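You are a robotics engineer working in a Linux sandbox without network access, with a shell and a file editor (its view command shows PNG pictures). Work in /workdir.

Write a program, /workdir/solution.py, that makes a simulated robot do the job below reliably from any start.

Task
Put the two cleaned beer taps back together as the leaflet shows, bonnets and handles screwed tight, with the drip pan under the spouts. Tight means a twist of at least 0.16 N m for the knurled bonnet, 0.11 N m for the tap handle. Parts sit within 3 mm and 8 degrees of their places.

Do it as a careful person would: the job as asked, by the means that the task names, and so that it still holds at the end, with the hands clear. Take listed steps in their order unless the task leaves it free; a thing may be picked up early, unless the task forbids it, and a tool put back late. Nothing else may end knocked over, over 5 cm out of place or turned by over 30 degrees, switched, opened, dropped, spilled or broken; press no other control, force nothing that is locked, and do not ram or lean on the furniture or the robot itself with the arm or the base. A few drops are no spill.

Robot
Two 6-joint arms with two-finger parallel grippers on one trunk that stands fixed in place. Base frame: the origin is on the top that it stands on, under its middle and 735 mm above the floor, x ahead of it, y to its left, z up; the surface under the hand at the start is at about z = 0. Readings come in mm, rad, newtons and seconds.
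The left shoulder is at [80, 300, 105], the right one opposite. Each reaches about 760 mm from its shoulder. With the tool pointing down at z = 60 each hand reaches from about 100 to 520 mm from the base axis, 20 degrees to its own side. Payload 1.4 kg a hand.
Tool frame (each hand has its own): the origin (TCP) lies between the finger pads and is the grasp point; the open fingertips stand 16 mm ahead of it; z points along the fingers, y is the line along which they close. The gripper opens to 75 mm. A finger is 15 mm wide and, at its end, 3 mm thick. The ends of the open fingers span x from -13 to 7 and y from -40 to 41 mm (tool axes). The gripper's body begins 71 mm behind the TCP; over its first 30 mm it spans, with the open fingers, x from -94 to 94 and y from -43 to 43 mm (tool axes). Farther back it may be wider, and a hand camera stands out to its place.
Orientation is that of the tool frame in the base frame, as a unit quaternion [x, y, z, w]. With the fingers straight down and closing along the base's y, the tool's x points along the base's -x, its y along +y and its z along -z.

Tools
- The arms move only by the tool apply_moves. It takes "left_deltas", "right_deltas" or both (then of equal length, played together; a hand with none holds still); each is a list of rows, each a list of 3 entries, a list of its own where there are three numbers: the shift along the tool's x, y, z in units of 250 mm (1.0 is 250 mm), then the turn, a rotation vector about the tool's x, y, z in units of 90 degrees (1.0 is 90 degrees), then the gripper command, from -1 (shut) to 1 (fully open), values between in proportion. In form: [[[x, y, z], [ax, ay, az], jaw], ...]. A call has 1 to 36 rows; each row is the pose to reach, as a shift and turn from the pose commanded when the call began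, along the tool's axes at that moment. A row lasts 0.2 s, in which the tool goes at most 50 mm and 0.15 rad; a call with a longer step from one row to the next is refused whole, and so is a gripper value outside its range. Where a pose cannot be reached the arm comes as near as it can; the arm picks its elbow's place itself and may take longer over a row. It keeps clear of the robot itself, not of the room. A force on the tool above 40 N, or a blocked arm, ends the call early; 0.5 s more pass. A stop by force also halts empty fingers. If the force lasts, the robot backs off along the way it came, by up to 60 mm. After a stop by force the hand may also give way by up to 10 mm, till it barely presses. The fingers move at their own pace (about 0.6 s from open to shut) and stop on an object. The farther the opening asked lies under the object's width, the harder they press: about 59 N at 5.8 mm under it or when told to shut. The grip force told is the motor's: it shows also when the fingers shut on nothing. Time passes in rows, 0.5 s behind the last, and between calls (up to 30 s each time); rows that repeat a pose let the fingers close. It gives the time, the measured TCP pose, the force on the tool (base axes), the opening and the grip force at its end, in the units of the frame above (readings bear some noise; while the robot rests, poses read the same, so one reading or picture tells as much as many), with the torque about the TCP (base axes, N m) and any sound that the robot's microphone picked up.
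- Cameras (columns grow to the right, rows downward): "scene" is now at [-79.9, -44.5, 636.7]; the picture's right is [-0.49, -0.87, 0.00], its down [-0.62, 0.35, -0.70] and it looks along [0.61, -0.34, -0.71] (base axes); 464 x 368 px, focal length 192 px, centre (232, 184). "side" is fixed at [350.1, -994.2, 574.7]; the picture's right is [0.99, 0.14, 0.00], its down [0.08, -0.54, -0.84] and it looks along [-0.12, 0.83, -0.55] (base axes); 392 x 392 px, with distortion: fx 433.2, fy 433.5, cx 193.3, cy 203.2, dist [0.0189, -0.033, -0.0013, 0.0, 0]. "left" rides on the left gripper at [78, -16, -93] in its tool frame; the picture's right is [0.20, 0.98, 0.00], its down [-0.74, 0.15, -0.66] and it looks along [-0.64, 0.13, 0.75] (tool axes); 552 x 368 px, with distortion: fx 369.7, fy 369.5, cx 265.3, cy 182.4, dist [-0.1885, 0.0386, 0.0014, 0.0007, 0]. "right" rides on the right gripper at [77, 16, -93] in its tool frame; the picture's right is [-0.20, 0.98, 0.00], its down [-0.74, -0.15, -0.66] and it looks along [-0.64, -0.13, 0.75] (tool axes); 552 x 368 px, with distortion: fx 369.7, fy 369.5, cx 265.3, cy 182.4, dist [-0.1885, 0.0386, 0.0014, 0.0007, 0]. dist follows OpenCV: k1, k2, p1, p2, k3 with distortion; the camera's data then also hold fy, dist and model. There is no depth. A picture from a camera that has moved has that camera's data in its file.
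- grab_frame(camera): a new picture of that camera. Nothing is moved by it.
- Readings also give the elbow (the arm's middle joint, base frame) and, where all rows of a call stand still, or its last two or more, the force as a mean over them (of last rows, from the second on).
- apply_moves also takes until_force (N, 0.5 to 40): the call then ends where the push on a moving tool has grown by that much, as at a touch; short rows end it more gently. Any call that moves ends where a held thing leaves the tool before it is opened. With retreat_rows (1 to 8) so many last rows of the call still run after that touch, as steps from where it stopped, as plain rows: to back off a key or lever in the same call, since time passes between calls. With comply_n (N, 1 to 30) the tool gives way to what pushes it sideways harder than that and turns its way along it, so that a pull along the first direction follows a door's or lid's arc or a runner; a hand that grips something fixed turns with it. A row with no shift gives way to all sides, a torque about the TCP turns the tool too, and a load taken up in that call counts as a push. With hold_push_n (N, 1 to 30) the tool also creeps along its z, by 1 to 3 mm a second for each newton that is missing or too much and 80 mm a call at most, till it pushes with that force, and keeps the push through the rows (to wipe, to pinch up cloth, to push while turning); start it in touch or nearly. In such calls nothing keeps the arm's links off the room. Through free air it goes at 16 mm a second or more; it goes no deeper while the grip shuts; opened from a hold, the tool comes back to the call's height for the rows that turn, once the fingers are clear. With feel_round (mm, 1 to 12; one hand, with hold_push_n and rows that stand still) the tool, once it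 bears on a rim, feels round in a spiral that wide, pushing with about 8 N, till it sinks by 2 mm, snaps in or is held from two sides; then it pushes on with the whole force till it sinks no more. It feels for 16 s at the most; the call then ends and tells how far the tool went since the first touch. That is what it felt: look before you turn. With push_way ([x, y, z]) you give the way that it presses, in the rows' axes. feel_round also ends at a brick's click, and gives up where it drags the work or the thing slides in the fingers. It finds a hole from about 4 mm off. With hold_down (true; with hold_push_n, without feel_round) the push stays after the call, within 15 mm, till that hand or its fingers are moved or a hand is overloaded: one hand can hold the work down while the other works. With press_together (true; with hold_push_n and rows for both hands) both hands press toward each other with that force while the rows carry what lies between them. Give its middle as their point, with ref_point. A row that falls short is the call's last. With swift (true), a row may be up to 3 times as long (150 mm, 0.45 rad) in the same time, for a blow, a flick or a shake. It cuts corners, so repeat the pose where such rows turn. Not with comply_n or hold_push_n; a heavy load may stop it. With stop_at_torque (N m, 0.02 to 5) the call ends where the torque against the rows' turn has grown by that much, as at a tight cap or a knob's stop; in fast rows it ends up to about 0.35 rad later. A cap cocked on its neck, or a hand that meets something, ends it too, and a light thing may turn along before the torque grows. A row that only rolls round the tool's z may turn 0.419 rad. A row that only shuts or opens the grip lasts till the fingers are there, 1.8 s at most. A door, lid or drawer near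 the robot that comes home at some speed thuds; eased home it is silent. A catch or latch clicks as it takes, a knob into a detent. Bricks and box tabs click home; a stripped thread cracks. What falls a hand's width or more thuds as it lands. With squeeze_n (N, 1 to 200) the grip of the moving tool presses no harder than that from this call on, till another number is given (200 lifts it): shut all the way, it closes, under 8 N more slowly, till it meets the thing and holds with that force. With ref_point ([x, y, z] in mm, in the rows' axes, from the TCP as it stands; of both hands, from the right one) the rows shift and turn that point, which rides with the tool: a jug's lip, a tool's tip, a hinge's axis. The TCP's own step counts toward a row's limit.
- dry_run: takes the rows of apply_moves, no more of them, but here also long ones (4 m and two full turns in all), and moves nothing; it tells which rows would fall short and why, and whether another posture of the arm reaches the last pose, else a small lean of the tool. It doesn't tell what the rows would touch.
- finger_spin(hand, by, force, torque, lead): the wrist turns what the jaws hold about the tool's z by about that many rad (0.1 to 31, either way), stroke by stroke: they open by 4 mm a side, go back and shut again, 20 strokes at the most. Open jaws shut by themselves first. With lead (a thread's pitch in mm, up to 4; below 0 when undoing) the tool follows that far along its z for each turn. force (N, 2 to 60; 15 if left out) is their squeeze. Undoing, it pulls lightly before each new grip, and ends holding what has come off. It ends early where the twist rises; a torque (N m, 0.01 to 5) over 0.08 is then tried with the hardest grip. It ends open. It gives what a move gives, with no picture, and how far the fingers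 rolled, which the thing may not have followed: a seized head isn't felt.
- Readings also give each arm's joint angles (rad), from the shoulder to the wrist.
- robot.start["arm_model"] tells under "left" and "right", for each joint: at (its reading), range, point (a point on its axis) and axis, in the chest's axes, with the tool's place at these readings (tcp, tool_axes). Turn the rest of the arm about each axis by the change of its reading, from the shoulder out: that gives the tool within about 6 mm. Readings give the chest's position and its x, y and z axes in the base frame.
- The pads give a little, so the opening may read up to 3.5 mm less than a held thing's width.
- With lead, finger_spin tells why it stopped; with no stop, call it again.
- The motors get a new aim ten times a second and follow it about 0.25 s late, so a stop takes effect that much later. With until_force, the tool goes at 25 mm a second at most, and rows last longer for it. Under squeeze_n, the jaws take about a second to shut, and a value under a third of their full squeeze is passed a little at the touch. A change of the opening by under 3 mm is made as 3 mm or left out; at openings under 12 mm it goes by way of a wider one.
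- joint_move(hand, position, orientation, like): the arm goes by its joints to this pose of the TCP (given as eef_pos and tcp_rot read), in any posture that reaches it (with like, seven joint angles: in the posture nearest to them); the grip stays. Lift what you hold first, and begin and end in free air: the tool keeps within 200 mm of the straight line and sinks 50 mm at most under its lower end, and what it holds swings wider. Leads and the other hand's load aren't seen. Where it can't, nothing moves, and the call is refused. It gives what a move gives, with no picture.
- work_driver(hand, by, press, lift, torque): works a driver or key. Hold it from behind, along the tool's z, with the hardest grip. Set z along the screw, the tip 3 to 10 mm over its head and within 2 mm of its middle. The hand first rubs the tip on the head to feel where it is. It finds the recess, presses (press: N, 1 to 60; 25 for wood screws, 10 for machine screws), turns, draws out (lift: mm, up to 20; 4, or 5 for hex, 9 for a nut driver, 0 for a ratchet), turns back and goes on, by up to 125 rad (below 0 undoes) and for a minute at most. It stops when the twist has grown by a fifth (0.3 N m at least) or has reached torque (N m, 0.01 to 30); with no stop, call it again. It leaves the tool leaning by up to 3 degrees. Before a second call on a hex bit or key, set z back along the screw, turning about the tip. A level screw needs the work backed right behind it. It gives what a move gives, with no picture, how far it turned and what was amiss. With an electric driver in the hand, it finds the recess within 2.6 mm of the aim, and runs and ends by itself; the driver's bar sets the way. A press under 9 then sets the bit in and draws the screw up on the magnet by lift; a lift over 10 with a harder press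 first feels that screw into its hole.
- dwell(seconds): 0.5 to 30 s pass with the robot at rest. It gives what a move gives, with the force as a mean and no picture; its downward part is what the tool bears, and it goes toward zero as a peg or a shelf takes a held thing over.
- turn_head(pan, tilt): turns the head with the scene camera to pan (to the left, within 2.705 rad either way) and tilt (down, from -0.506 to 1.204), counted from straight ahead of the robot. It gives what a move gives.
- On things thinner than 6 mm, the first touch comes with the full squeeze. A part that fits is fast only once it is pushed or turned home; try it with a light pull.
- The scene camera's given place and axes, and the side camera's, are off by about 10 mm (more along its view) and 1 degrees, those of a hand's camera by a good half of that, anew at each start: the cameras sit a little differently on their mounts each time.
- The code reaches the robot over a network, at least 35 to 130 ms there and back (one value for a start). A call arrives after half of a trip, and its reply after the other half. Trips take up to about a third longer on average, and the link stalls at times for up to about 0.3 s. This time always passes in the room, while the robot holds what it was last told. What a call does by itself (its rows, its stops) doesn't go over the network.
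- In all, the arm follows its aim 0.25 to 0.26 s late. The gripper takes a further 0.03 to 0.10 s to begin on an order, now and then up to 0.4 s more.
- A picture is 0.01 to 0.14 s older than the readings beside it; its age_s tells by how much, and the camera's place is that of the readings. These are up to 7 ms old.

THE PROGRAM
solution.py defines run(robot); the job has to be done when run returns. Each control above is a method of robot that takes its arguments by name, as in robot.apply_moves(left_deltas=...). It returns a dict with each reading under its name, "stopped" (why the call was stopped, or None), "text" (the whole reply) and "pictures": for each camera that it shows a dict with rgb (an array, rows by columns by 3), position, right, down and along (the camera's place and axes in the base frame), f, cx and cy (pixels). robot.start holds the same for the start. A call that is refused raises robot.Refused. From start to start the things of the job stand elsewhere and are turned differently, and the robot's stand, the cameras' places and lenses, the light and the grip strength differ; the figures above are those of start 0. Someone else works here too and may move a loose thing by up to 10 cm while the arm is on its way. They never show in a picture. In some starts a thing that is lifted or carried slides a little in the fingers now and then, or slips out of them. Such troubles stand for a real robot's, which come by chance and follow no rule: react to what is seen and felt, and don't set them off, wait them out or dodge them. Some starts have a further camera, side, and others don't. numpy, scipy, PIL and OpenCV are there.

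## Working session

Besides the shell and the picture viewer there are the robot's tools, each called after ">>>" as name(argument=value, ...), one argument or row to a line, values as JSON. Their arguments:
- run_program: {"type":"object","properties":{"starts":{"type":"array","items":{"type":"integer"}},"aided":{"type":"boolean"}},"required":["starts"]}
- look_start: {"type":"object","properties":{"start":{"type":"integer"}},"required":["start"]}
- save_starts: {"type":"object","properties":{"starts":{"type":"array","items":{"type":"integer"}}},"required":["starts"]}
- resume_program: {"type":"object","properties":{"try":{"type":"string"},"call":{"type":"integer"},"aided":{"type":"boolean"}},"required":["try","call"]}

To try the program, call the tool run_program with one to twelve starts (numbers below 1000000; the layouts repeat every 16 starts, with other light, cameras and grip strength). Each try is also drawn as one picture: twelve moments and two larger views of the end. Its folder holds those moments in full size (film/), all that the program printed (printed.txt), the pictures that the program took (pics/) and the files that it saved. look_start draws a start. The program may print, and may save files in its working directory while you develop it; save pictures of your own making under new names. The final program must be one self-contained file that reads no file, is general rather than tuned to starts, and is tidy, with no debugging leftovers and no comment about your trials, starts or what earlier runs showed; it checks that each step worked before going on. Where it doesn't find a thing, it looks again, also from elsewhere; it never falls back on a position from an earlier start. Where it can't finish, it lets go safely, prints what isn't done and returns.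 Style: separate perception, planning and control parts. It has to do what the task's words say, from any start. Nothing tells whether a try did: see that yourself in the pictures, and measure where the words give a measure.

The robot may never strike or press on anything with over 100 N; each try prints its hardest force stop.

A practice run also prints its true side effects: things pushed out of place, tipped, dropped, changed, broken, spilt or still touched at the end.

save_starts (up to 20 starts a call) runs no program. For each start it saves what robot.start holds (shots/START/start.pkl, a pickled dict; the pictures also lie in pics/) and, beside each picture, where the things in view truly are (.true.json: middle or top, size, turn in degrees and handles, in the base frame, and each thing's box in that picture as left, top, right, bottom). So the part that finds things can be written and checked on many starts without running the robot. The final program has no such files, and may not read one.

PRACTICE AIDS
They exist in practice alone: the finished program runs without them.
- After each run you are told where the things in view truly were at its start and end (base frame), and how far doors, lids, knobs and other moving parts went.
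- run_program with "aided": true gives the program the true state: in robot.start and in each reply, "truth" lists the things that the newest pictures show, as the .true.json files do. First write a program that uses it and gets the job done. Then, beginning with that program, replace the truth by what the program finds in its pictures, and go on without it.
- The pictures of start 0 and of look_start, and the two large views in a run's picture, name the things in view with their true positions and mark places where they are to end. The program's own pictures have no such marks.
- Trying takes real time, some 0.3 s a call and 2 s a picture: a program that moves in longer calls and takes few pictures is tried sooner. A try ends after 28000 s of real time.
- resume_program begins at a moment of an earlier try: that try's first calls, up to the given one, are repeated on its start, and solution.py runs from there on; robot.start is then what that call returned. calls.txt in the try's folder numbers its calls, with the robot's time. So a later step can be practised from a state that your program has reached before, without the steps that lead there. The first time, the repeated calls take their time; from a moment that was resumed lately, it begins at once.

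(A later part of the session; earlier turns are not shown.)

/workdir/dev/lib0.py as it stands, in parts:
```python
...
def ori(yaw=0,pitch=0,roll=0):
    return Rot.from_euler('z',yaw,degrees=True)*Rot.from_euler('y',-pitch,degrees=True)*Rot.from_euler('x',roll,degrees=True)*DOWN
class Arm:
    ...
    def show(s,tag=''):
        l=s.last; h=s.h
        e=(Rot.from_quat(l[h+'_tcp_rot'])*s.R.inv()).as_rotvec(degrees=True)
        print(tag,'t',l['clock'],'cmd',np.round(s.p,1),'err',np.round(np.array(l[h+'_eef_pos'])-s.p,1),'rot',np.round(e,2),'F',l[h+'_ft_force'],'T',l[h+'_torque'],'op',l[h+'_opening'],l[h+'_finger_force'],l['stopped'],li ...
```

>>> run_program(
  starts=[0],
  aided=true,
)

```text
start 0: the program ran to its end; ended at 38 s after 45 calls; force stops 0; side effects: wash basket tipped; wash basket on the floor; wash basket was pushed out of place; wash basket was dropped, not set down; picture: runs/003_start0/film.png
truly, at the start (base frame, mm): tap seal middle [280.0, -100.0, 19.0], turned -90.0 degrees; tap lever middle [355.0, -100.0, 42.0], turned -90.0 degrees; bearing ring middle [280.0, -35.0, 20.0], turned -90.0 degrees; tap seal middle [280.0, -420.0, 19.0], turned -90.0 degrees; tap lever middle [355.0, -420.0, 42.0], turned 0.0 degrees; bearing ring middle [280.0, -485.0, 20.0], turned -90.0 degrees; drip pan middle [350.0, -570.0, 18.0], turned 0.0 degrees; knurled bonnet middle [360.0, -20.0, 19.0], turned -90.0 degrees; tap handle middle [440.0, -60.0, 53.0], turned -90.0 degrees; knurled bonnet middle [360.0, -500.0, 19.0], turned -90.0 degrees; tap handle middle [440.0, -460.0, 53.0], turned -90.0 degrees; wash basket middle [355.0, 302.0, 50.0], turned 0.0 degrees; tap leaflet middle [641.0, 87.0, 133.0], turned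 -84.0 degrees; tap board middle [350.0, -260.0, 13.0], turned -90.0 degrees; tap stand middle [377.0, -266.0, 77.0], turned -90.0 degrees; small wooden bin middle [425.0, -790.0, 38.0], turned -90.0 degrees
truly, at the end (base frame, mm): tap seal middle [280.0, -100.0, 19.0], turned -90.0 degrees; tap lever middle [355.0, -100.0, 42.0], turned -90.0 degrees; bearing ring middle [280.0, -35.0, 20.0], turned -90.0 degrees; tap seal middle [282.0, -418.0, 19.0], turned -52.0 degrees; tap lever middle [355.0, -421.0, 42.0], turned -5.0 degrees; bearing ring middle [281.0, -486.0, 20.0], turned -76.0 degrees; drip pan middle [350.0, -570.0, 18.0], turned 0.0 degrees; knurled bonnet middle [360.0, -20.0, 19.0], turned -90.0 degrees; tap handle middle [440.0, -60.0, 53.0], turned -90.0 degrees; knurled bonnet middle [360.0, -500.0, 19.0], turned -90.0 degrees; tap handle middle [440.0, -460.0, 53.0], turned -90.0 degrees; tap board middle [350.0, -260.0, 13.0], turned -90.0 degrees; tap stand middle [377.0, -266.0, 77.0], turned -91.0 degrees; absinthe leaflet middle [669.0, 680.0, 198.0], turned -90.0 degrees
.] err [   3.   189.6 -110.5] rot [-0.18 -1.01 -0.48] F [10.0, -1.4, 2.2] T [-0.04, 0.14, -0.05] op 74.9 0.2 None []
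0.6412951946258545
 t 9.9 cmd [480.  90. 130.] err [  -2.9  177.6 -109.6] rot [-1.99 -0.1   1.27] F [9.0, -2.9, 2.3] T [0.07, 0.07, 0.16] op 74.9 0.0 None []
0.6337604522705078
 t 11.6 cmd [480. 190. 150.] err [  -6.4  189.7 -111.9] rot [-0.12 -0.21  1.03] F [-5.1, -0.7, -2.2] T [0.09, -0.07, 0.09] op 75.0 0.0 None []
0.9111173152923584
taken dict_keys(['stopped', 'text', 'taken', 'truth', 'pictures'])
 t 16.6 cmd [ 300. -450.  150.] err [-13.5  -3.  -17.1] rot [-0.46 -0.8   0.34] F [0.9, -0.7, 3.0] T [0.08, 0.08, 0.06] op 75.0 0.0 None []
 t 18.5 cmd [ 280. -420.   50.] err [-16.2  -2.6 -20.1] rot [ 0.46  0.92 -0.23] F [4.5, -3.6, 1.0] T [0.04, 0.07, 0.06] op 75.0 0.1 None []
 t 20.0 cmd [ 280. -485.   50.] err [-19.3   4.3 -19.7] rot [ 0.46  0.11 -1.03] F [-4.7, 4.7, -1.7] T [0.09, 0.0, -0.04] op 75.0 0.0 None []
 t 21.7 cmd [ 300. -420.  110.] err [-14.5  -1.  -28.5] rot [0.69 0.8  0.11] F [-0.1, -0.4, -4.0] T [0.08, -0.09, 0.07] op 75.0 0.0 None []
 t 22.9 cmd [ 355. -420.  100.] err [-16.9  -0.7 -22.1] rot [ 0.23 -0.11  0.  ] F [-7.0, 1.5, -2.9] T [0.05, -0.09, 0.08] op 75.0 0.1 None []
 t 24.4 cmd [ 355. -500.  100.] err [-14.8  26.8 -24.5] rot [ 4.7   0.34 -0.8 ] F [-5.6, 11.3, -3.3] T [-0.12, -0.08, 0.04] op 75.0 0.2 None []
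 t 25.9 cmd [ 350. -570.  100.] err [-18.6   7.4 -20.3] rot [ 1.6  -0.46 -2.06] F [-4.8, 1.8, -1.5] T [0.07, 0.01, -0.08] op 75.0 0.2 None []
 t 27.6 cmd [ 350. -460.  140.] err [ -6.3  -2.6 -26.3] rot [ 0.11 -0.46  0.46] F [7.1, -4.1, 1.9] T [0.05, -0.1, 0.09] op 75.0 0.0 None []
 t 29.1 cmd [ 440. -460.  140.] err [-10.5  -3.2 -21.9] rot [-0.34 -1.83  0.23] F [-11.6, 4.1, -5.4] T [0.01, -0.13, 0.05] op 75.0 0.1 None []
 t 31.4 cmd [ 350. -300.  200.] err [  0.6 -13.8 -27. ] rot [-4.47 -2.41  1.15] F [6.1, 1.1, 3.7] T [-0.19, -0.11, 0.08] op 75.0 0.1 None []
 t 32.7 cmd [ 370. -300.  175.] err [-14.8  -1.4 -16.6] rot [-0.8  -0.92  0.23] F [0.1, 0.2, 4.2] T [-0.07, 0.06, 0.06] op 75.0 0.0 None []
 t 34.2 cmd [ 370. -230.  175.] err [-17.1 -29.9 -15.1] rot [-5.96 -0.69  0.23] F [-6.6, -9.7, -1.0] T [0.15, -0.09, 0.04] op 74.4 0.1 None []
 t 35.9 cmd [ 260. -260.  175.] err [-13.8   1.9 -22.7] rot [-0.8   0.34 -0.11] F [3.3, 1.7, 2.6] T [-0.06, 0.04, -0.02] op 75.0 0.2 None []
 t 37.4 cmd [ 240. -260.  100.] err [-16.2   0.  -21.2] rot [-0.04  1.47  0.23] F [3.6, -1.0, 3.5] T [0.02, 0.12, 0.08] op 75.0 0.0 None []
```

```bash
cd /workdir; cut -c1-400 runs/003_start0/printed.txt | head -50; cat runs/003_start0/calls.txt | cut -c1-200| head -20; ls runs/003_start0 runs/003_start0/*/
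```

```text
[{'name': 'tap seal', 'centre': [280.0, -100.0, 19.0], 'size': [18.0, 18.0, 4.0], 'yaw': -90.0, 'tilt': 0, 'foot_top_z': [17.0, 21.0]}, {'name': 'tap lever', 'centre': [355.0, -100.0, 42.0], 'size': [17.0, 17.0, 62.0], 'yaw': -90.0, 'tilt': 0, 'foot_top_z': [11.0, 73.0]}, {'name': 'bearing ring', 'centre': [280.0, -35.0, 20.0], 'size': [18.0, 18.0, 6.0], 'yaw': -90.0, 'tilt': 0, 'foot_top_z': [17.
 t 1.5 cmd [398. 294. 260.] err [  -0.9    0.7 -104.8] rot [-0.57 -0.92  0.34] F [-4.9, 0.8, -3.1] T [-0.01, -0.1, 0.01] op 75.0 0.1 None []
clock: 1.5
left_eef_pos: [397.1, 294.7, 155.2]
left_tcp_rot: [-0.003, 1.0, -0.005, 0.008]
left_ft_force: [-4.9, 0.8, -3.1]
left_torque: [-0.01, -0.1, 0.01]
left_opening: 75.0
left_finger_force: 0.1
left_joint angles: [0.009, 0.431, 0.0, 1.175, 1.52, 1.56, 0.014]
left_elbow: [190.0, 299.2, 345.0]
left hand out of reach, approached as far as the arm can: row 2 (row 2: joint 4 at its end (1 is at the shoulder); short by 26.0 mm and 0.0 rad)
right_eef_pos: [161.7, -542.1, 138.0]
right_tcp_rot: [0.004, 1.0, -0.003, 0.001]
right_ft_force: [-0.3, -0.2, -0.3]
right_torque: [-0.02, -0.01, -0.01]
right_opening: 75.0
right_finger_force: 0.0
right_joint angles: [-1.028, 0.035, 0.0, 1.738, 1.361, 1.573, -1.019]
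right_elbow: [75.1, -324.8, 369.0]
left joints allow a turn about the tool's z of: [2.094, -2.094]
chest position: [0.1, 0.2, 104.9]
chest axes: [[1.0, 0.0, 0.0], [0.0, 1.0, 0.0], [0.0, 0.0, 1.0]]
head pan, tilt: [-0.506, 0.792]
dict_keys(['stopped', 'text', 'clock', 'left_eef_pos', 'left_tcp_rot', 'left_ft_force', 'left_torque', 'left_opening', 'left_finger_force', 'left_joint angles', 'left_elbow', 'left hand out of reach, approached as far as the arm can', 'right_eef_pos', 'right_tcp_rot', 'right_ft_force', 'right_torque', 'right_opening', 'right_finger_force', 'right_joint angles', 'right_elbow', "left joints allow a 
 t 3.3 cmd [500. 190. 230.] err [  -8.    -0.7 -101.1] rot [-0.85  0.37 -0.67] F [-12.7, 3.3, -4.0] T [-0.05, 0.04, -0.09] op 75.0 0.1 None []
0.6601219177246094
 t 4.6 cmd [540. 200. 200.] err [ 10.6  -7.2 -98.3] rot [-1.2  -3.32  0.44] F [-7.7, 0.8, -1.6] T [-0.08, -0.36, 0.01] op 75.0 0.0 None []
0.6091732978820801
 t 5.5 cmd [540.  90. 200.] err [ 14.5  89.4 -95.8] rot [-1.8  -4.94 -0.44] F [-4.4, 1.9, 0.0] T [-0.09, -0.46, -0.09] op 75.0 0.0 None []
0.7773644924163818
 t 6.5 cmd [540. -20. 200.] err [ 10.8 185.2 -97.1] rot [-2.12 -4.72 -0.59] F [-3.7, 1.5, 0.3] T [-0.1, -0.4, -0.08] op 75.0 0.1 None []
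0.5391476154327393
 t 8.2 cmd [480. -20. 130.] err [   3.   189.6 -110.5] rot [-0.18 -1.01 -0.48] F [10.0, -1.4, 2.2] T [-0.04, 0.14, -0.05] op 74.9 0.2 None []
0.6412951946258545
 t 9.9 cmd [480.  90. 130.] err [  -2.9  177.6 -109.6] rot [-1.99 -0.1   1.27] F [9.0, -2.9, 2.3] T [0.07, 0.07, 0.16] op 74.9 0.0 None []
0.6337604522705078
 t 11.6 cmd [480. 190. 150.] err [  -6.4  189.7 -111.9] rot [-0.12 -0.21  1.03] F [-5.1, -0.7, -2.2] T [0.09, -0.07, 0.09] op 75.0 0.0 None []
0.9111173152923584
taken dict_keys(['stopped', 'text', 'taken', 'truth', 'pictures'])
 t 16.6 cmd [ 300. -450.  150.] err [-13.5  -3.  -17.1] rot [-0.46 -0.8   0.34] F [0.9, -0.7, 3.0] T [0.08, 0.08, 0.06] op 75.0 0.0 None []
 t 18.5 cmd [ 280. -420.   50.] err [-16.2  -2.6 -20.1] rot [ 0.46  0.92 -0.23] F [4.5, -3.6, 1.0] T [0.04, 0.07, 0.06] op 75.0 0.1 None []
 t 20.0 cmd [ 280. -485.   50.] err [-19.3   4.3 -19.7] rot [ 0.46  0.11 -1.03] F [-4.7, 4.7, -1.7] T [0.09, 0.0, -0.04] op 75.0 0.0 None []
 t 21.7 cmd [ 300. -420.  110.] err [-14.5  -1.  -28.5] rot [0.69 0.8  0.11] F [-0.1, -0.4, -4.0] T [0.08, -0.09, 0.07] op 75.0 0.0 None []
 t 22.9 cmd [ 355. -420.  100.] err [-16.9  -0.7 -22.1] rot [ 0.23 -0.11  0.  ] F [-7.0, 1.5, -2.9] T [0.05, -0.09, 0.08] op 75.0 0.1 None []
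 t 24.4 cmd [ 355. -500.  100.] err [-14.8  26.8 -24.5] rot [ 4.7   0.34 -0.8 ] F [-5.6, 11.3, -3.3] T [-0.12, -0.08, 0.04] op 75.0 0.2 None []
 t 25.9 cmd [ 350. -570.  100.] err [-18.6   7.4 -20.3] rot [ 1.6  -0.46 -2.06] F [-4.8, 1.8, -1.5] T [0.07, 0.01, -0.08] op 75.0 0.2 None []
 t 27.6 cmd [ 350. -460.  140.] err [ -6.3  -2.6 -26.3] rot [ 0.11 -0.46  0.46] F [7.1, -4.1, 1.9] T [0.05, -0.1, 0.09] op 75.0 0.0 None []
 t 29.1 cmd [ 440. -460.  140.] err [-10.5  -3.2 -21.9] rot [-0.34 -1.83  0.23] F [-11.6, 4.1, -5.4] T [0.01, -0.13, 0.05] op 75.0 0.1 None []
 t 31.4 cmd [ 350. -300.  200.] err [  0.6 -13.8 -27. ] rot [-4.47 -2.41  1.15] F [6.1, 1.1, 3.7] T [-0.19, -0.11, 0.08] op 75.0 0.1 None []
1 1.5 s apply_moves
2 3.3 s apply_moves
3 3.4 s grab_frame
4 4.6 s apply_moves
5 4.7 s grab_frame
6 5.5 s apply_moves
7 5.5 s grab_frame
8 6.5 s apply_moves
9 6.6 s grab_frame
10 8.2 s apply_moves
11 8.3 s grab_frame
12 9.9 s apply_moves
13 9.9 s grab_frame
14 11.6 s apply_moves
15 11.7 s grab_frame
16 13.5 s apply_moves
17 14.8 s apply_moves
18 16.6 s apply_moves
19 16.9 s grab_frame
20 18.5 s apply_moves
runs/003_start0:
calls.txt
film
film.png
pics
printed.txt
solution.py

runs/003_start0/film/:
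00_0s.png
01_5s.png
02_5s.png
03_12s.png
04_17s.png
05_17s.png
06_22s.png
07_22s.png
08_28s.png
09_33s.png
10_33s.png
11_38s.png

runs/003_start0/pics/:
000_left.json
000_left.png
000_right.json
000_right.png
000_scene.json
000_scene.png
000_side.json
000_side.png
003_left.json
003_left.png
005_left.json
005_left.png
008_left.json
008_left.png
010_left.json
010_left.png
012_left.json
012_left.png
014_left.json
014_left.png
017_left.json
017_left.png
022_right.json
022_right.png
024_right.json
024_right.png
026_right.json
026_right.png
029_right.json
029_right.png
031_right.json
031_right.png
033_right.json
033_right.png
035_right.json
035_right.png
038_right.json
038_right.png
040_right.json
040_right.png
042_right.json
042_right.png
045_right.json
045_right.png
047_right.json
047_right.png
049_right.json
049_right.png
051_right.json
051_right.png
```

View /workdir/runs/003_start0/film.png

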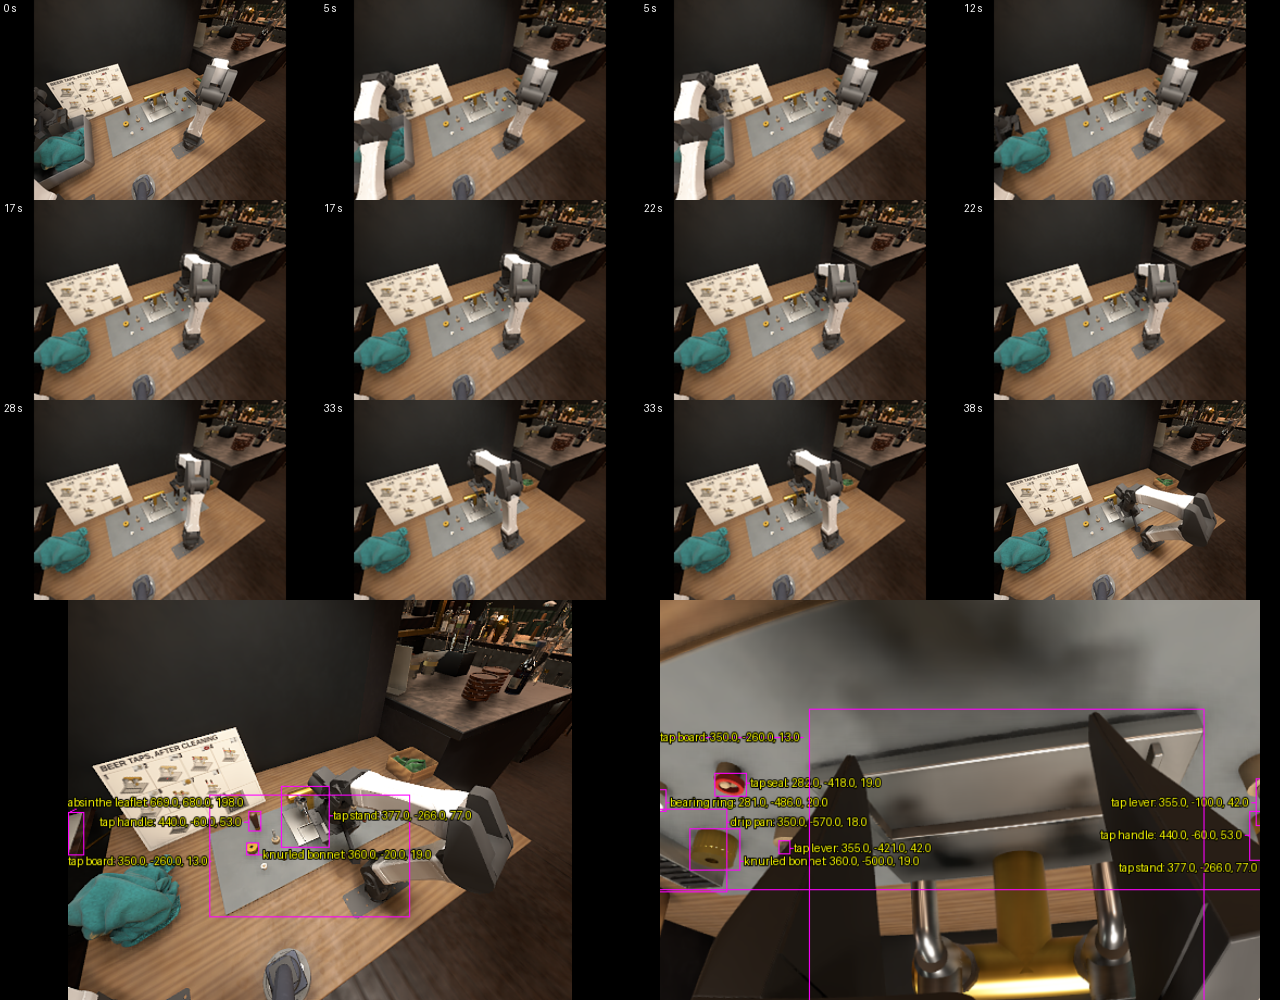

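```bash
cd /workdir; cat > dev/mont.py <<'EOF'
import sys,cv2,numpy as np,glob,os
def mont(files,cols=3,scale=1.0,out='tmp/m.png'):
    ims=[]
    for f in files:
        im=cv2.imread(f) if isinstance(f,str) else f
        im=cv2.resize(im,None,fx=scale,fy=scale,interpolation=cv2.INTER_CUBIC if scale>1 else cv2.INTER_AREA)
        if isinstance(f,str): cv2.putText(im,os.path.basename(f)[:-4],(5,15),0,0.5,(0,255,0),1)
        ims.append(im)
    H=max(i.shape[0] for i in ims);W=max(i.shape[1] for i in ims)
    ims=[cv2.copyMakeBorder(i,0,H-i.shape[0],0,W-i.shape[1],0) for i in ims]
    while len(ims)%cols: ims.append(np.zeros_like(ims[0]))
    cv2.imwrite(out,np.vstack([np.hstack(ims[i:i+cols]) for i in range(0,len(ims),cols)]))
if __name__=='__main__':
    mont(sys.argv[3:],int(sys.argv[1]),float(sys.argv[2]))
EOF
python3 dev/mont.py 3 1 runs/003_start0/pics/0{03,05,08}_left.png runs/003_start0/pics/0{22,24,29,31,35,38,42,45,49}_right.png
```

```text
(no output)
```

View /workdir/tmp/m.png

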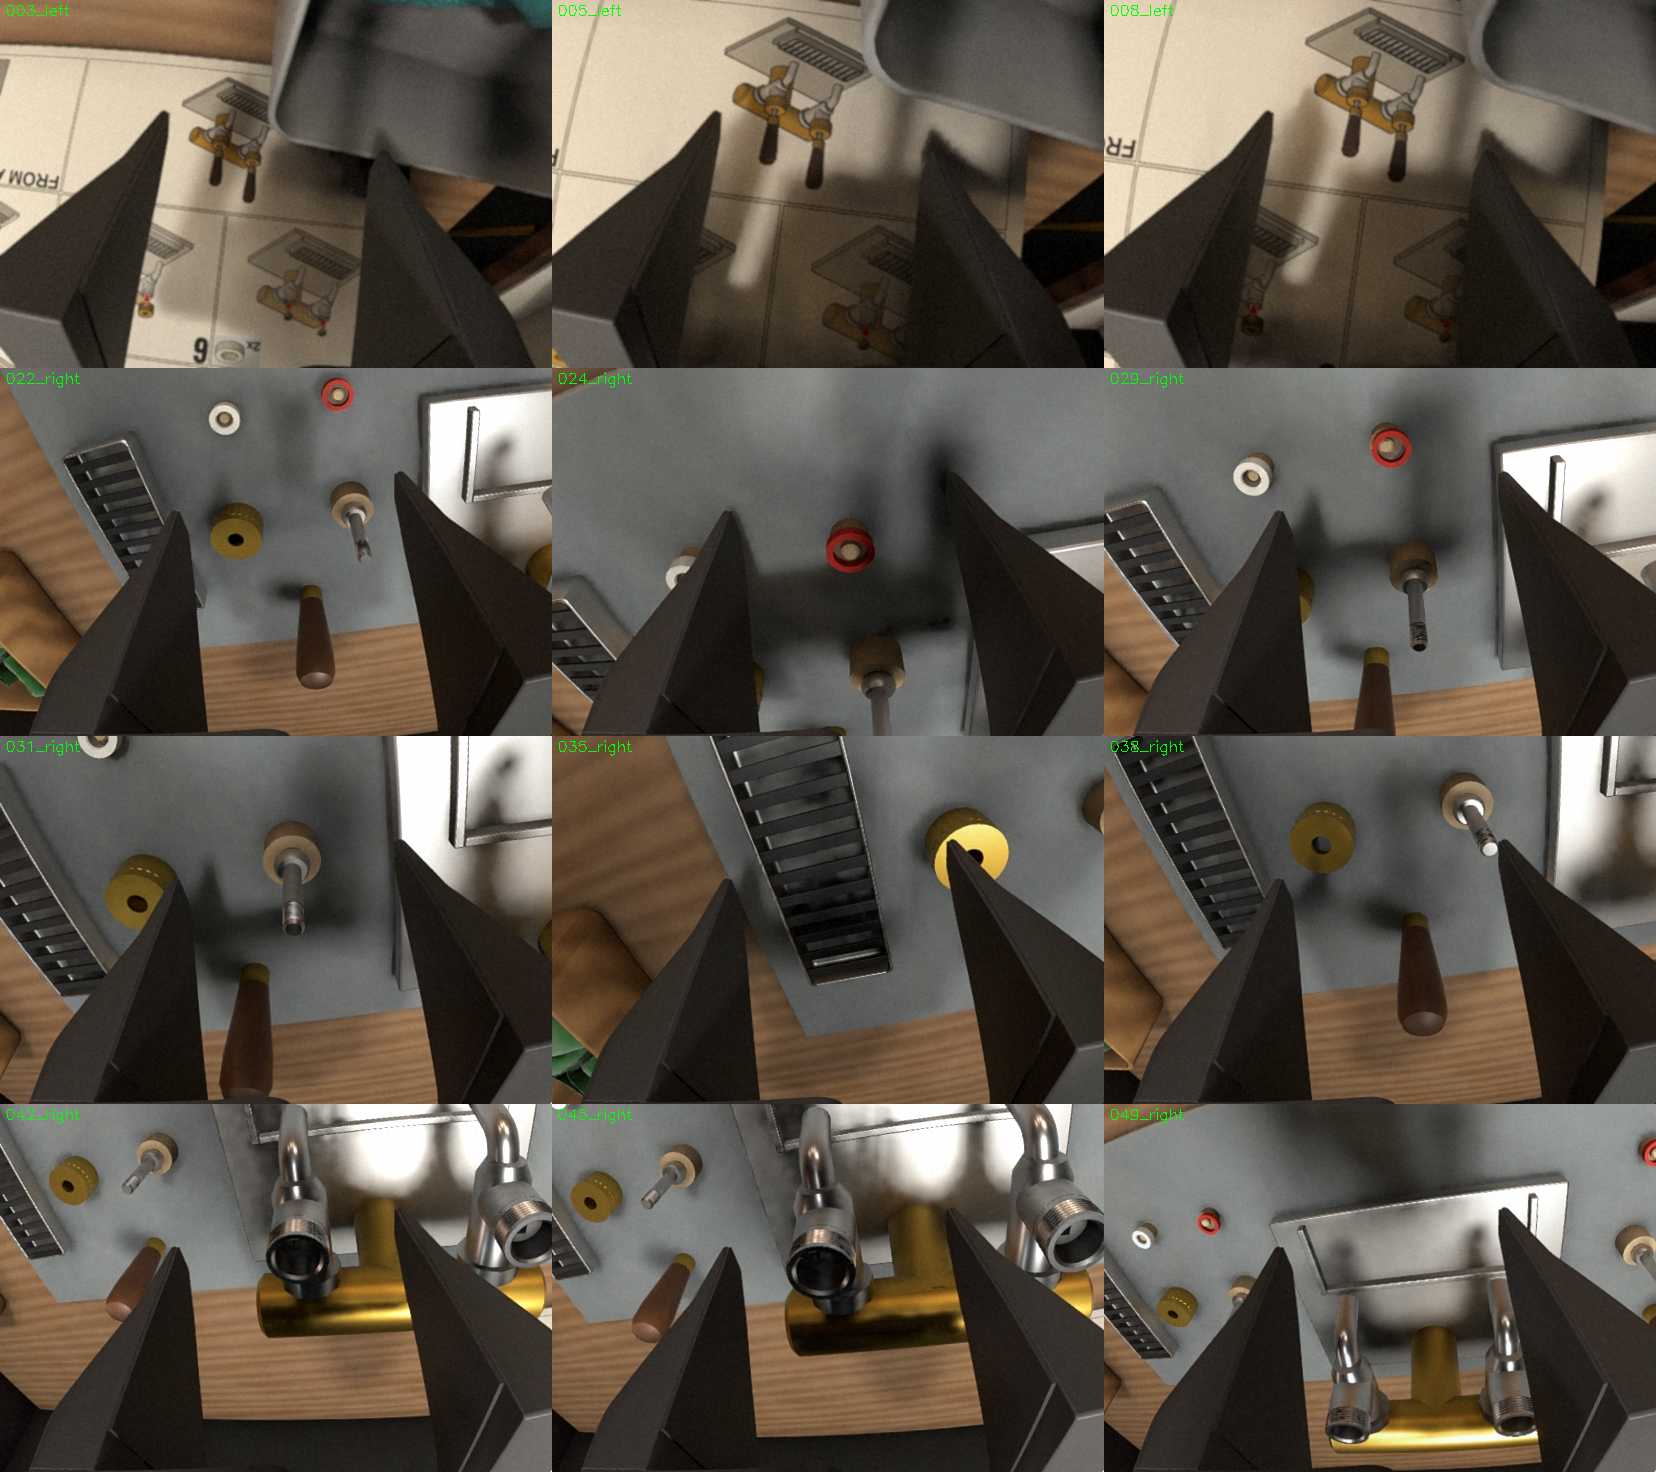

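```bash
cd /workdir; cat > dev/kin.py <<'EOF'
import numpy as np, pickle
from scipy.spatial.transform import Rotation as Rot
from scipy.optimize import least_squares
class Kin:
    def __init__(s,start,hand):
        m=start['arm_model'][hand]; k=[0,1,3,4,5,6]
        s.at=np.array(m['at'])[k]; s.rng=np.array(m['range'])[k]; s.pt=np.array(m['point'])[k]; s.ax=np.array(m['axis'])[k]
        s.ax/=np.linalg.norm(s.ax,axis=1)[:,None]
        s.tcp=np.array(m['tcp']); s.R0=np.array(m['tool_axes']).T; s.chest=np.array([0,0,105.])
    def fk(s,q,full=False):
        R=np.eye(3); t=np.zeros(3); pts=[]; axs=[]
        for i in range(6):
            pts.append(R@s.pt[i]+t+s.chest); axs.append(R@s.ax[i])
            Ri=Rot.from_rotvec(s.ax[i]*(q[i]-s.at[i])).as_matrix()
            t=t+R@(s.pt[i]-Ri@s.pt[i]); R=R@Ri
        p=R@s.tcp+t+s.chest
        if full: return p,R@s.R0,np.array(pts),np.array(axs)
        return p,R@s.R0
    def ik(s,p,R,q0=None):
        q0=s.at if q0 is None else q0
        def f(q):
            a,b=s.fk(q); return np.r_[a-p,300*Rot.from_matrix(b@R.T).as_rotvec()]
        r=least_squares(f,np.clip(q0,s.rng[:,0]+1e-3,s.rng[:,1]-1e-3),bounds=(s.rng[:,0],s.rng[:,1]))
        return r.x,np.linalg.norm(r.fun)
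EOF
python3 - <<'EOF'
import sys; sys.path.insert(0,'dev')
from kin import *; from lib0 import ori
st=pickle.load(open('shots/0/start.pkl','rb'))
K=Kin(st,'right'); KL=Kin(st,'left')
for xy in ([372,-305],[372,-220],[280,-420],[440,-460],[280,-35],[360,-20],[440,-60],[350,-570]):
    out=[]
    for pit in (0,3,6,10,15,20,30,45):
        yaw=np.degrees(np.arctan2(xy[1]+300,xy[0]-60))
        zm=None
        q=None
        for z in range(20,420,4):
            q,e=K.ik(np.array([*xy,z]),ori(yaw,pit).as_matrix(),q)
            if e<0.5: zm=z
            elif zm: break
        out.append((pit,zm))
    print(xy,out)
for p,pit in (([398,294,260],30),([500,190,230],25),([540,90,230],25),([500,-20,230],25),([480,90,150],13),([480,-20,150],13)):
    print(p,KL.ik(np.array(p),ori(0,pit).as_matrix()))
EOF
```

```text
[372, -305] [(0, 164), (3, 176), (6, 192), (10, 212), (15, 232), (20, 256), (30, 304), (45, 376)]
[372, -220] [(0, 160), (3, 176), (6, 188), (10, 208), (15, 232), (20, 256), (30, 304), (45, 376)]
[280, -420] [(0, 176), (3, 188), (6, 200), (10, 216), (15, 236), (20, 260), (30, 304), (45, 372)]
[440, -460] [(0, 100), (3, 120), (6, 140), (10, 164), (15, 192), (20, 220), (30, 276), (45, 352)]
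[280, -35] [(0, 148), (3, 164), (6, 180), (10, 200), (15, 224), (20, 252), (30, 300), (45, 372)]
[360, -20] [(0, 100), (3, 120), (6, 140), (10, 164), (15, 196), (20, 224), (30, 276), (45, 352)]
[440, -60] [(0, 52), (3, 76), (6, 100), (10, 128), (15, 164), (20, 196), (30, 252), (45, 328)]
[350, -570] [(0, 116), (3, 132), (6, 152), (10, 176), (15, 204), (20, 232), (30, 284), (45, 360)]
[398, 294, 260] (array([0.02045839, 0.05671541, 1.25186715, 1.30965084, 1.58101636,
       0.01776825]), np.float64(4.998236088002314e-13))
[500, 190, 230] (array([0.26208937, 0.67669535, 0.49162908, 1.53589   , 1.68043442,
       0.23744318]), np.float64(6.534273295224974))
[540, 90, 230] (array([0.43583864, 0.87340797, 0.24027143, 1.53051543, 1.75000738,
       0.38871729]), np.float64(47.60117534253346))
[500, -20, 230] (array([0.66097302, 0.89519275, 0.24026869, 1.5171393 , 1.83316861,
       0.59203974]), np.float64(64.80077060753065))
[480, 90, 150] (array([0.45780267, 0.84233284, 0.5311207 , 1.53589   , 1.66977716,
       0.44653184]), np.float64(12.715013900474673))
[480, -20, 150] (array([0.64265021, 0.98114089, 0.33726804, 1.53589   , 1.70398424,
       0.62652908]), np.float64(49.4330153589751))
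```

```bash
cd /workdir; cat dev/lib0.py dev/kin.py > solution.py; cat >> solution.py <<'EOF'
def run(robot):
    L=Arm(robot,'left'); Rr=Arm(robot,'right'); KL=Kin(robot.start,'left'); KR=Kin(robot.start,'right')
    def go(A,K,p,o,pic=True):
        q,e=K.ik(np.array(p,float),o.as_matrix())
        if e>0.5: print('skip',p,e); return
        A.go(p,o,step=20,hold=2); A.show()
        if 'reach' in A.last['text']: print(A.last['text'])
        if pic: robot.grab_frame(camera=A.h)
    go(L,KL,[398,294,150],ori(0,10),0)
    go(L,KL,[398,294,260],ori(0,35),0)
    for p,pit in (([500,200,300],42),([580,230,300],48),([580,90,300],52),([560,-30,290],58),([560,-30,200],45),([560,90,200],35),([560,210,200],32),([520,90,120],22),([520,-30,120],30)):
        go(L,KL,p,ori(0,pit))
    go(L,KL,[450,150,260],ori(0,40),0)
    go(L,KL,[398,294,260],ori(0,35),0)
    go(Rr,KR,[200,-500,160],ori(-30,10),0)
    go(Rr,KR,[300,-400,220],ori(0,25),0)
    for p,o in (([370,-305,190],ori(0,10)),([370,-305,160],ori(0,0)),([400,-305,175],ori(0,6)),([370,-220,175],ori(10,6)),([340,-305,170],ori(0,45)),([340,-305,150],ori(0,60)),([340,-420,90],ori(0,45)),([340,-420,60],ori(0,45))):
        go(Rr,KR,p,o)
EOF
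```

```text
(no output)
```

>>> run_program(
  starts=[1],
  aided=true,
)

```text
start 1: the program ran to its end; ended at 36 s after 28 calls; force stops 0; side effects: none; picture: runs/004_start1/film.png
truly, at the start (base frame, mm): tap seal middle [280.0, -100.0, 19.0], turned -90.0 degrees; tap lever middle [355.0, -100.0, 42.0], turned -90.0 degrees; bearing ring middle [280.0, -35.0, 20.0], turned -90.0 degrees; tap seal middle [280.0, -420.0, 19.0], turned -90.0 degrees; tap lever middle [355.0, -420.0, 42.0], turned 0.0 degrees; bearing ring middle [280.0, -485.0, 20.0], turned -90.0 degrees; drip pan middle [350.0, -570.0, 18.0], turned 0.0 degrees; knurled bonnet middle [360.0, -20.0, 19.0], turned -90.0 degrees; tap handle middle [440.0, -60.0, 53.0], turned -90.0 degrees; knurled bonnet middle [360.0, -500.0, 19.0], turned -90.0 degrees; tap handle middle [440.0, -460.0, 53.0], turned -90.0 degrees; wash basket middle [355.0, 302.0, 50.0], turned 0.0 degrees; tap leaflet middle [648.0, 58.0, 133.0], turned -88.0 degrees; tap board middle [350.0, -260.0, 13.0], turned -90.0 degrees; tap stand middle [380.0, -260.0, 77.0], turned -90.0 degrees; small wooden bin middle [425.0, -790.0, 38.0], turned -90.0 degrees
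truly, at the end (base frame, mm): tap seal middle [280.0, -100.0, 19.0], turned -90.0 degrees; tap lever middle [355.0, -100.0, 42.0], turned -90.0 degrees; bearing ring middle [280.0, -35.0, 20.0], turned -90.0 degrees; tap seal middle [280.0, -420.0, 19.0], turned -90.0 degrees; tap lever middle [355.0, -420.0, 42.0], turned 0.0 degrees; bearing ring middle [280.0, -485.0, 20.0], turned -90.0 degrees; drip pan middle [350.0, -570.0, 18.0], turned 0.0 degrees; knurled bonnet middle [360.0, -20.0, 19.0], turned -90.0 degrees; tap handle middle [440.0, -60.0, 53.0], turned -90.0 degrees; knurled bonnet middle [360.0, -500.0, 19.0], turned -90.0 degrees; tap handle middle [440.0, -460.0, 53.0], turned -90.0 degrees; tap board middle [350.0, -260.0, 13.0], turned -90.0 degrees; tap stand middle [380.0, -260.0, 77.0], turned -90.0 degrees; wash basket middle [355.0, 302.0, 50.0], turned 0.0 degrees; tap leaflet middle [648.0, 58.0, 133.0], turned -88.0 degrees; small wooden bin middle [425.0, -790.0, 38.0], turned -90.0 degrees
ot [-0.68  1.05 -0.06] F [6.7, 0.1, 3.4] T [-0.13, 0.09, -0.04] op 75.0 0.0 None []
 t 3.6 cmd [398. 294. 260.] err [ -3.4  -2.  -12. ] rot [-0.33  2.84 -0.47] F [0.1, 2.1, -3.5] T [-0.05, 0.1, -0.12] op 75.0 0.1 None []
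 t 6.2 cmd [500. 200. 300.] err [0.2 1.9 4.1] rot [-0.41 -0.92 -0.53] F [-9.2, 3.9, -11.7] T [-0.07, -0.11, -0.11] op 75.0 0.0 None []
skip [580, 230, 300] 8.959190349955822
skip [580, 90, 300] 22.32898906215168
skip [560, -30, 290] 31.347468182226443
skip [560, -30, 200] 28.219999956172995
skip [560, 90, 200] 14.034198605451595
 t 8.6 cmd [560. 210. 200.] err [ 2.1 -1.6  8.7] rot [-0.09 -1.61  0.33] F [-8.7, 1.7, -5.6] T [0.0, -0.13, 0.11] op 75.0 0.0 None []
 t 11.2 cmd [520.  90. 120.] err [-2.6 -1.4  6.2] rot [-0.7  -0.37 -0.6 ] F [-8.6, 4.7, -3.8] T [-0.07, -0.01, -0.12] op 75.0 0.0 None []
skip [520, -30, 120] 18.548041276302396
 t 14.1 cmd [450. 150. 260.] err [ 1.2 -3.3 -3.4] rot [-0.58  1.1  -0.09] F [6.0, -3.5, 6.8] T [-0.07, 0.11, 0.0] op 75.0 0.1 None []
 t 16.7 cmd [398. 294. 260.] err [ 9.  -0.8  0.2] rot [ 0.01 -1.11  0.36] F [6.6, -2.2, 6.3] T [0.0, -0.1, 0.13] op 75.0 0.1 None []
 t 18.5 cmd [ 200. -500.  160.] err [-0.3 -2.4 -0.9] rot [0.41 0.99 0.47] F [1.3, -4.1, 2.4] T [0.0, 0.11, 0.07] op 75.0 0.1 None []
 t 21.1 cmd [ 300. -400.  220.] err [-5.3 -1.2 -8.6] rot [ 0.37  2.16 -0.62] F [-0.9, -0.2, -4.4] T [-0.03, 0.11, -0.08] op 75.0 0.0 None []
 t 23.4 cmd [ 370. -305.  190.] err [-1.   1.  -1.4] rot [ 0.4  -0.55  0.72] F [-7.6, -1.3, -7.3] T [0.07, -0.06, 0.1] op 75.0 0.1 None []
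 t 24.9 cmd [ 370. -305.  160.] err [-0.3  0.7 -1.1] rot [ 0.57 -0.23  0.34] F [-7.9, -0.7, -4.9] T [0.05, -0.06, 0.02] op 75.0 0.1 None []
 t 26.3 cmd [ 400. -305.  175.] err [-0.3 -0.3  2.3] rot [ 0.43 -0.31  0.48] F [-9.1, 0.2, -5.0] T [0.06, -0.04, 0.07] op 75.0 0.1 None []
 t 28.4 cmd [ 370. -220.  175.] err [ 3.1 -0.7 -4.5] rot [-0.08  1.27  0.46] F [7.5, 0.9, 3.5] T [0.06, 0.09, 0.05] op 75.0 0.0 None []
 t 30.6 cmd [ 340. -305.  170.] err [0.2 1.2 1. ] rot [ 0.01  0.48 -0.62] F [4.1, 1.8, 4.1] T [0.01, 0.13, -0.1] op 75.0 0.0 None []
 t 32.1 cmd [ 340. -305.  150.] err [1.  0.3 0.3] rot [ 0.09  0.67 -0.61] F [2.4, 2.2, 3.8] T [0.01, 0.13, -0.1] op 75.0 0.1 None []
 t 34.5 cmd [ 340. -420.   90.] err [-1.8  5.4 -4.1] rot [ 0.41 -0.28 -0.08] F [-2.8, 4.9, -3.3] T [-0.01, -0.08, -0.02] op 75.0 0.1 None []
 t 36.0 cmd [ 340. -420.   60.] err [0.1 3.2 4.6] rot [ 0.3  -0.28 -0.12] F [1.9, 0.6, 3.2] T [0.13, 0.12, -0.06] op 75.0 0.1 None []
```

```bash
cd /workdir; ls runs/004_start1/pics | grep png | tr '\n' ' '; python3 - <<'EOF'
import cv2,glob,sys
sys.path.insert(0,'dev')
from mont import mont
fs=sorted(glob.glob('runs/004_start1/pics/*left.png'))[1:5]
mont([cv2.convertScaleAbs(cv2.imread(f)[::-1,::-1].copy(),alpha=1.15) for f in fs],2,1.7)
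EOF
```

```text
000_left.png 000_right.png 000_scene.png 000_side.png 005_left.png 007_left.png 009_left.png 018_right.png 020_right.png 022_right.png 024_right.png 027_right.png 029_right.png 032_right.png 034_right.png 
```

View /workdir/tmp/m.png

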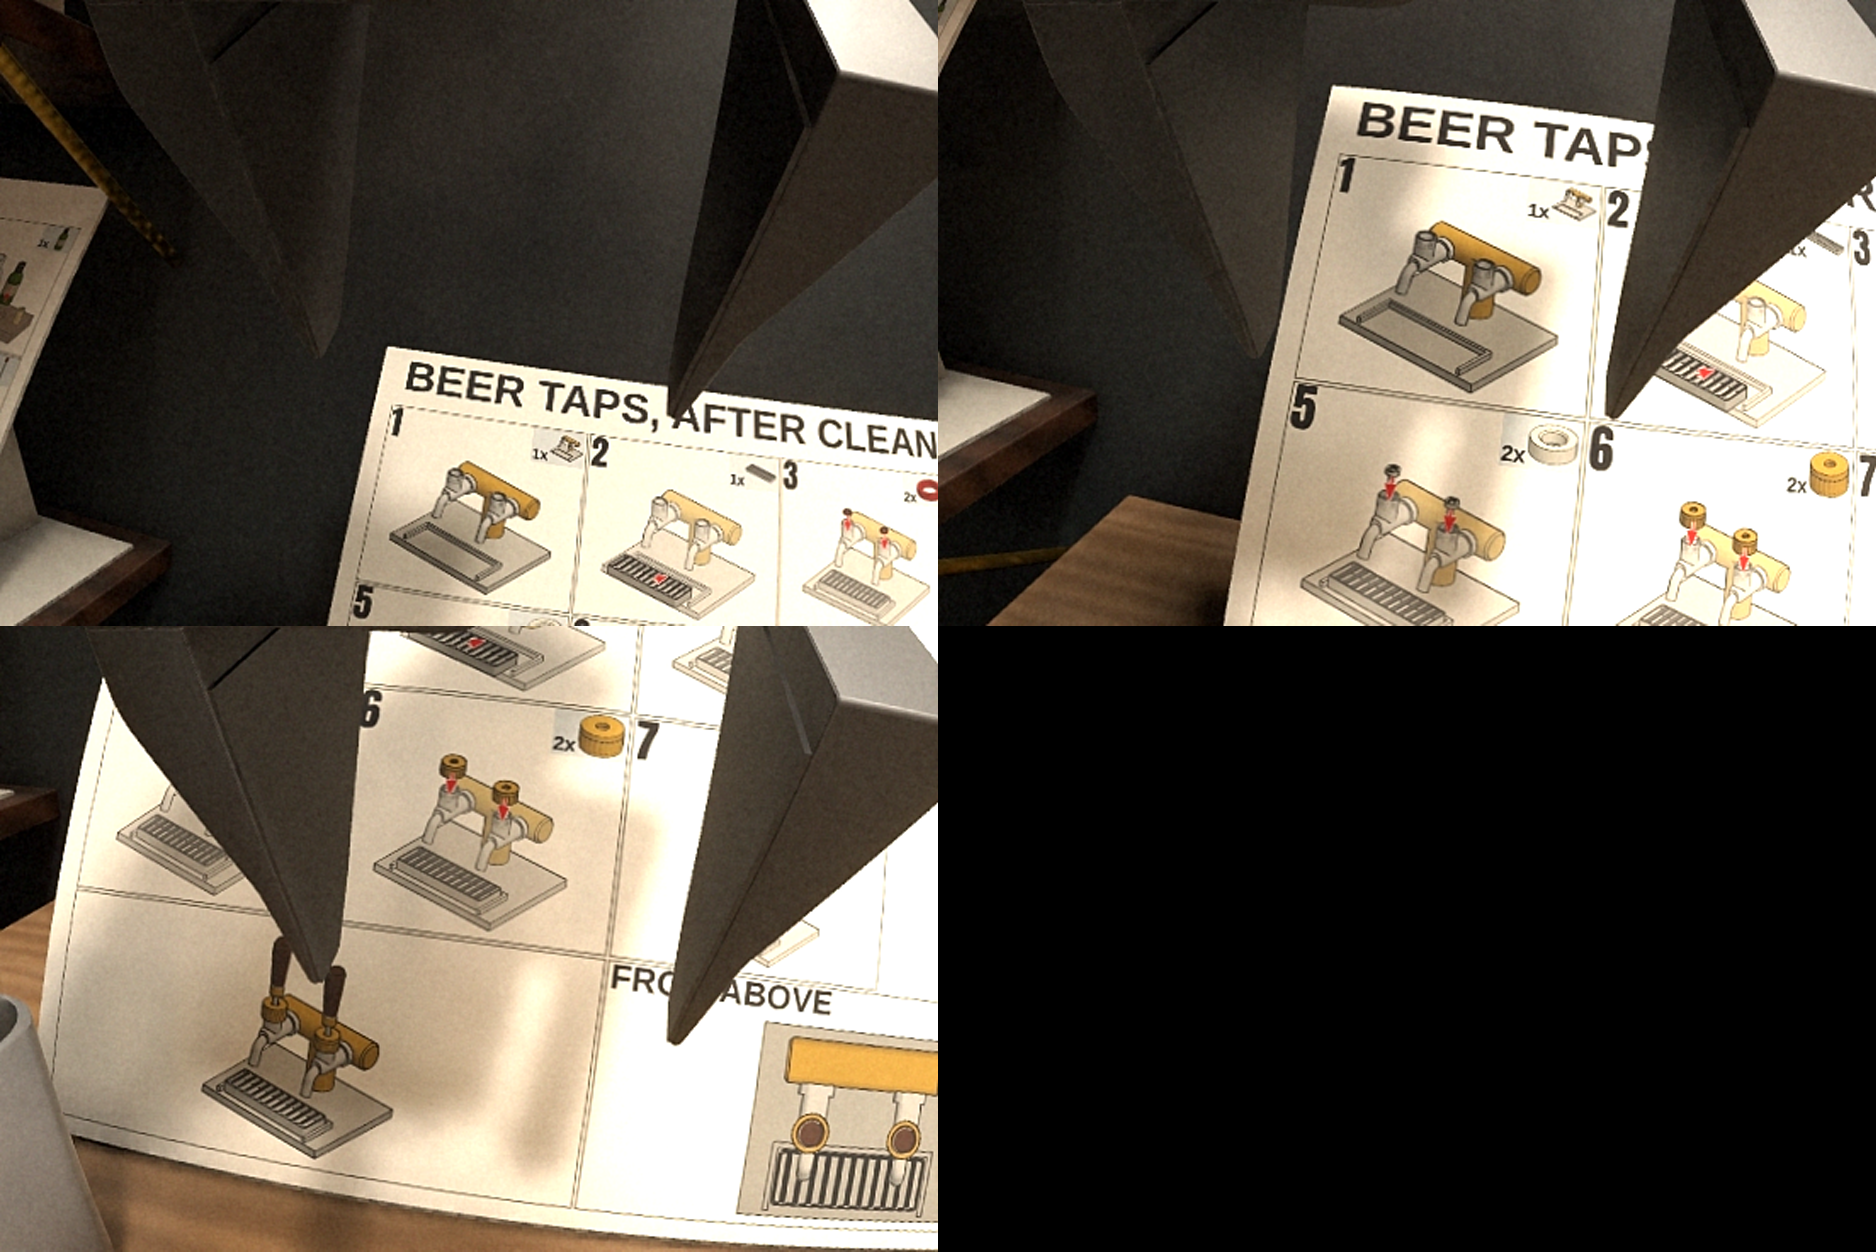

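```bash
cd /workdir; python3 - <<'EOF'
import cv2,glob,sys
sys.path.insert(0,'dev')
from mont import mont
fs=sorted(glob.glob('runs/004_start1/pics/*right.png'))[1:]
mont([cv2.imread(f)[::-1,::-1].copy() for f in [fs[i] for i in (0,1,3,4,5,7)]],2,1.6)
EOF
```

```text
(no output)
```

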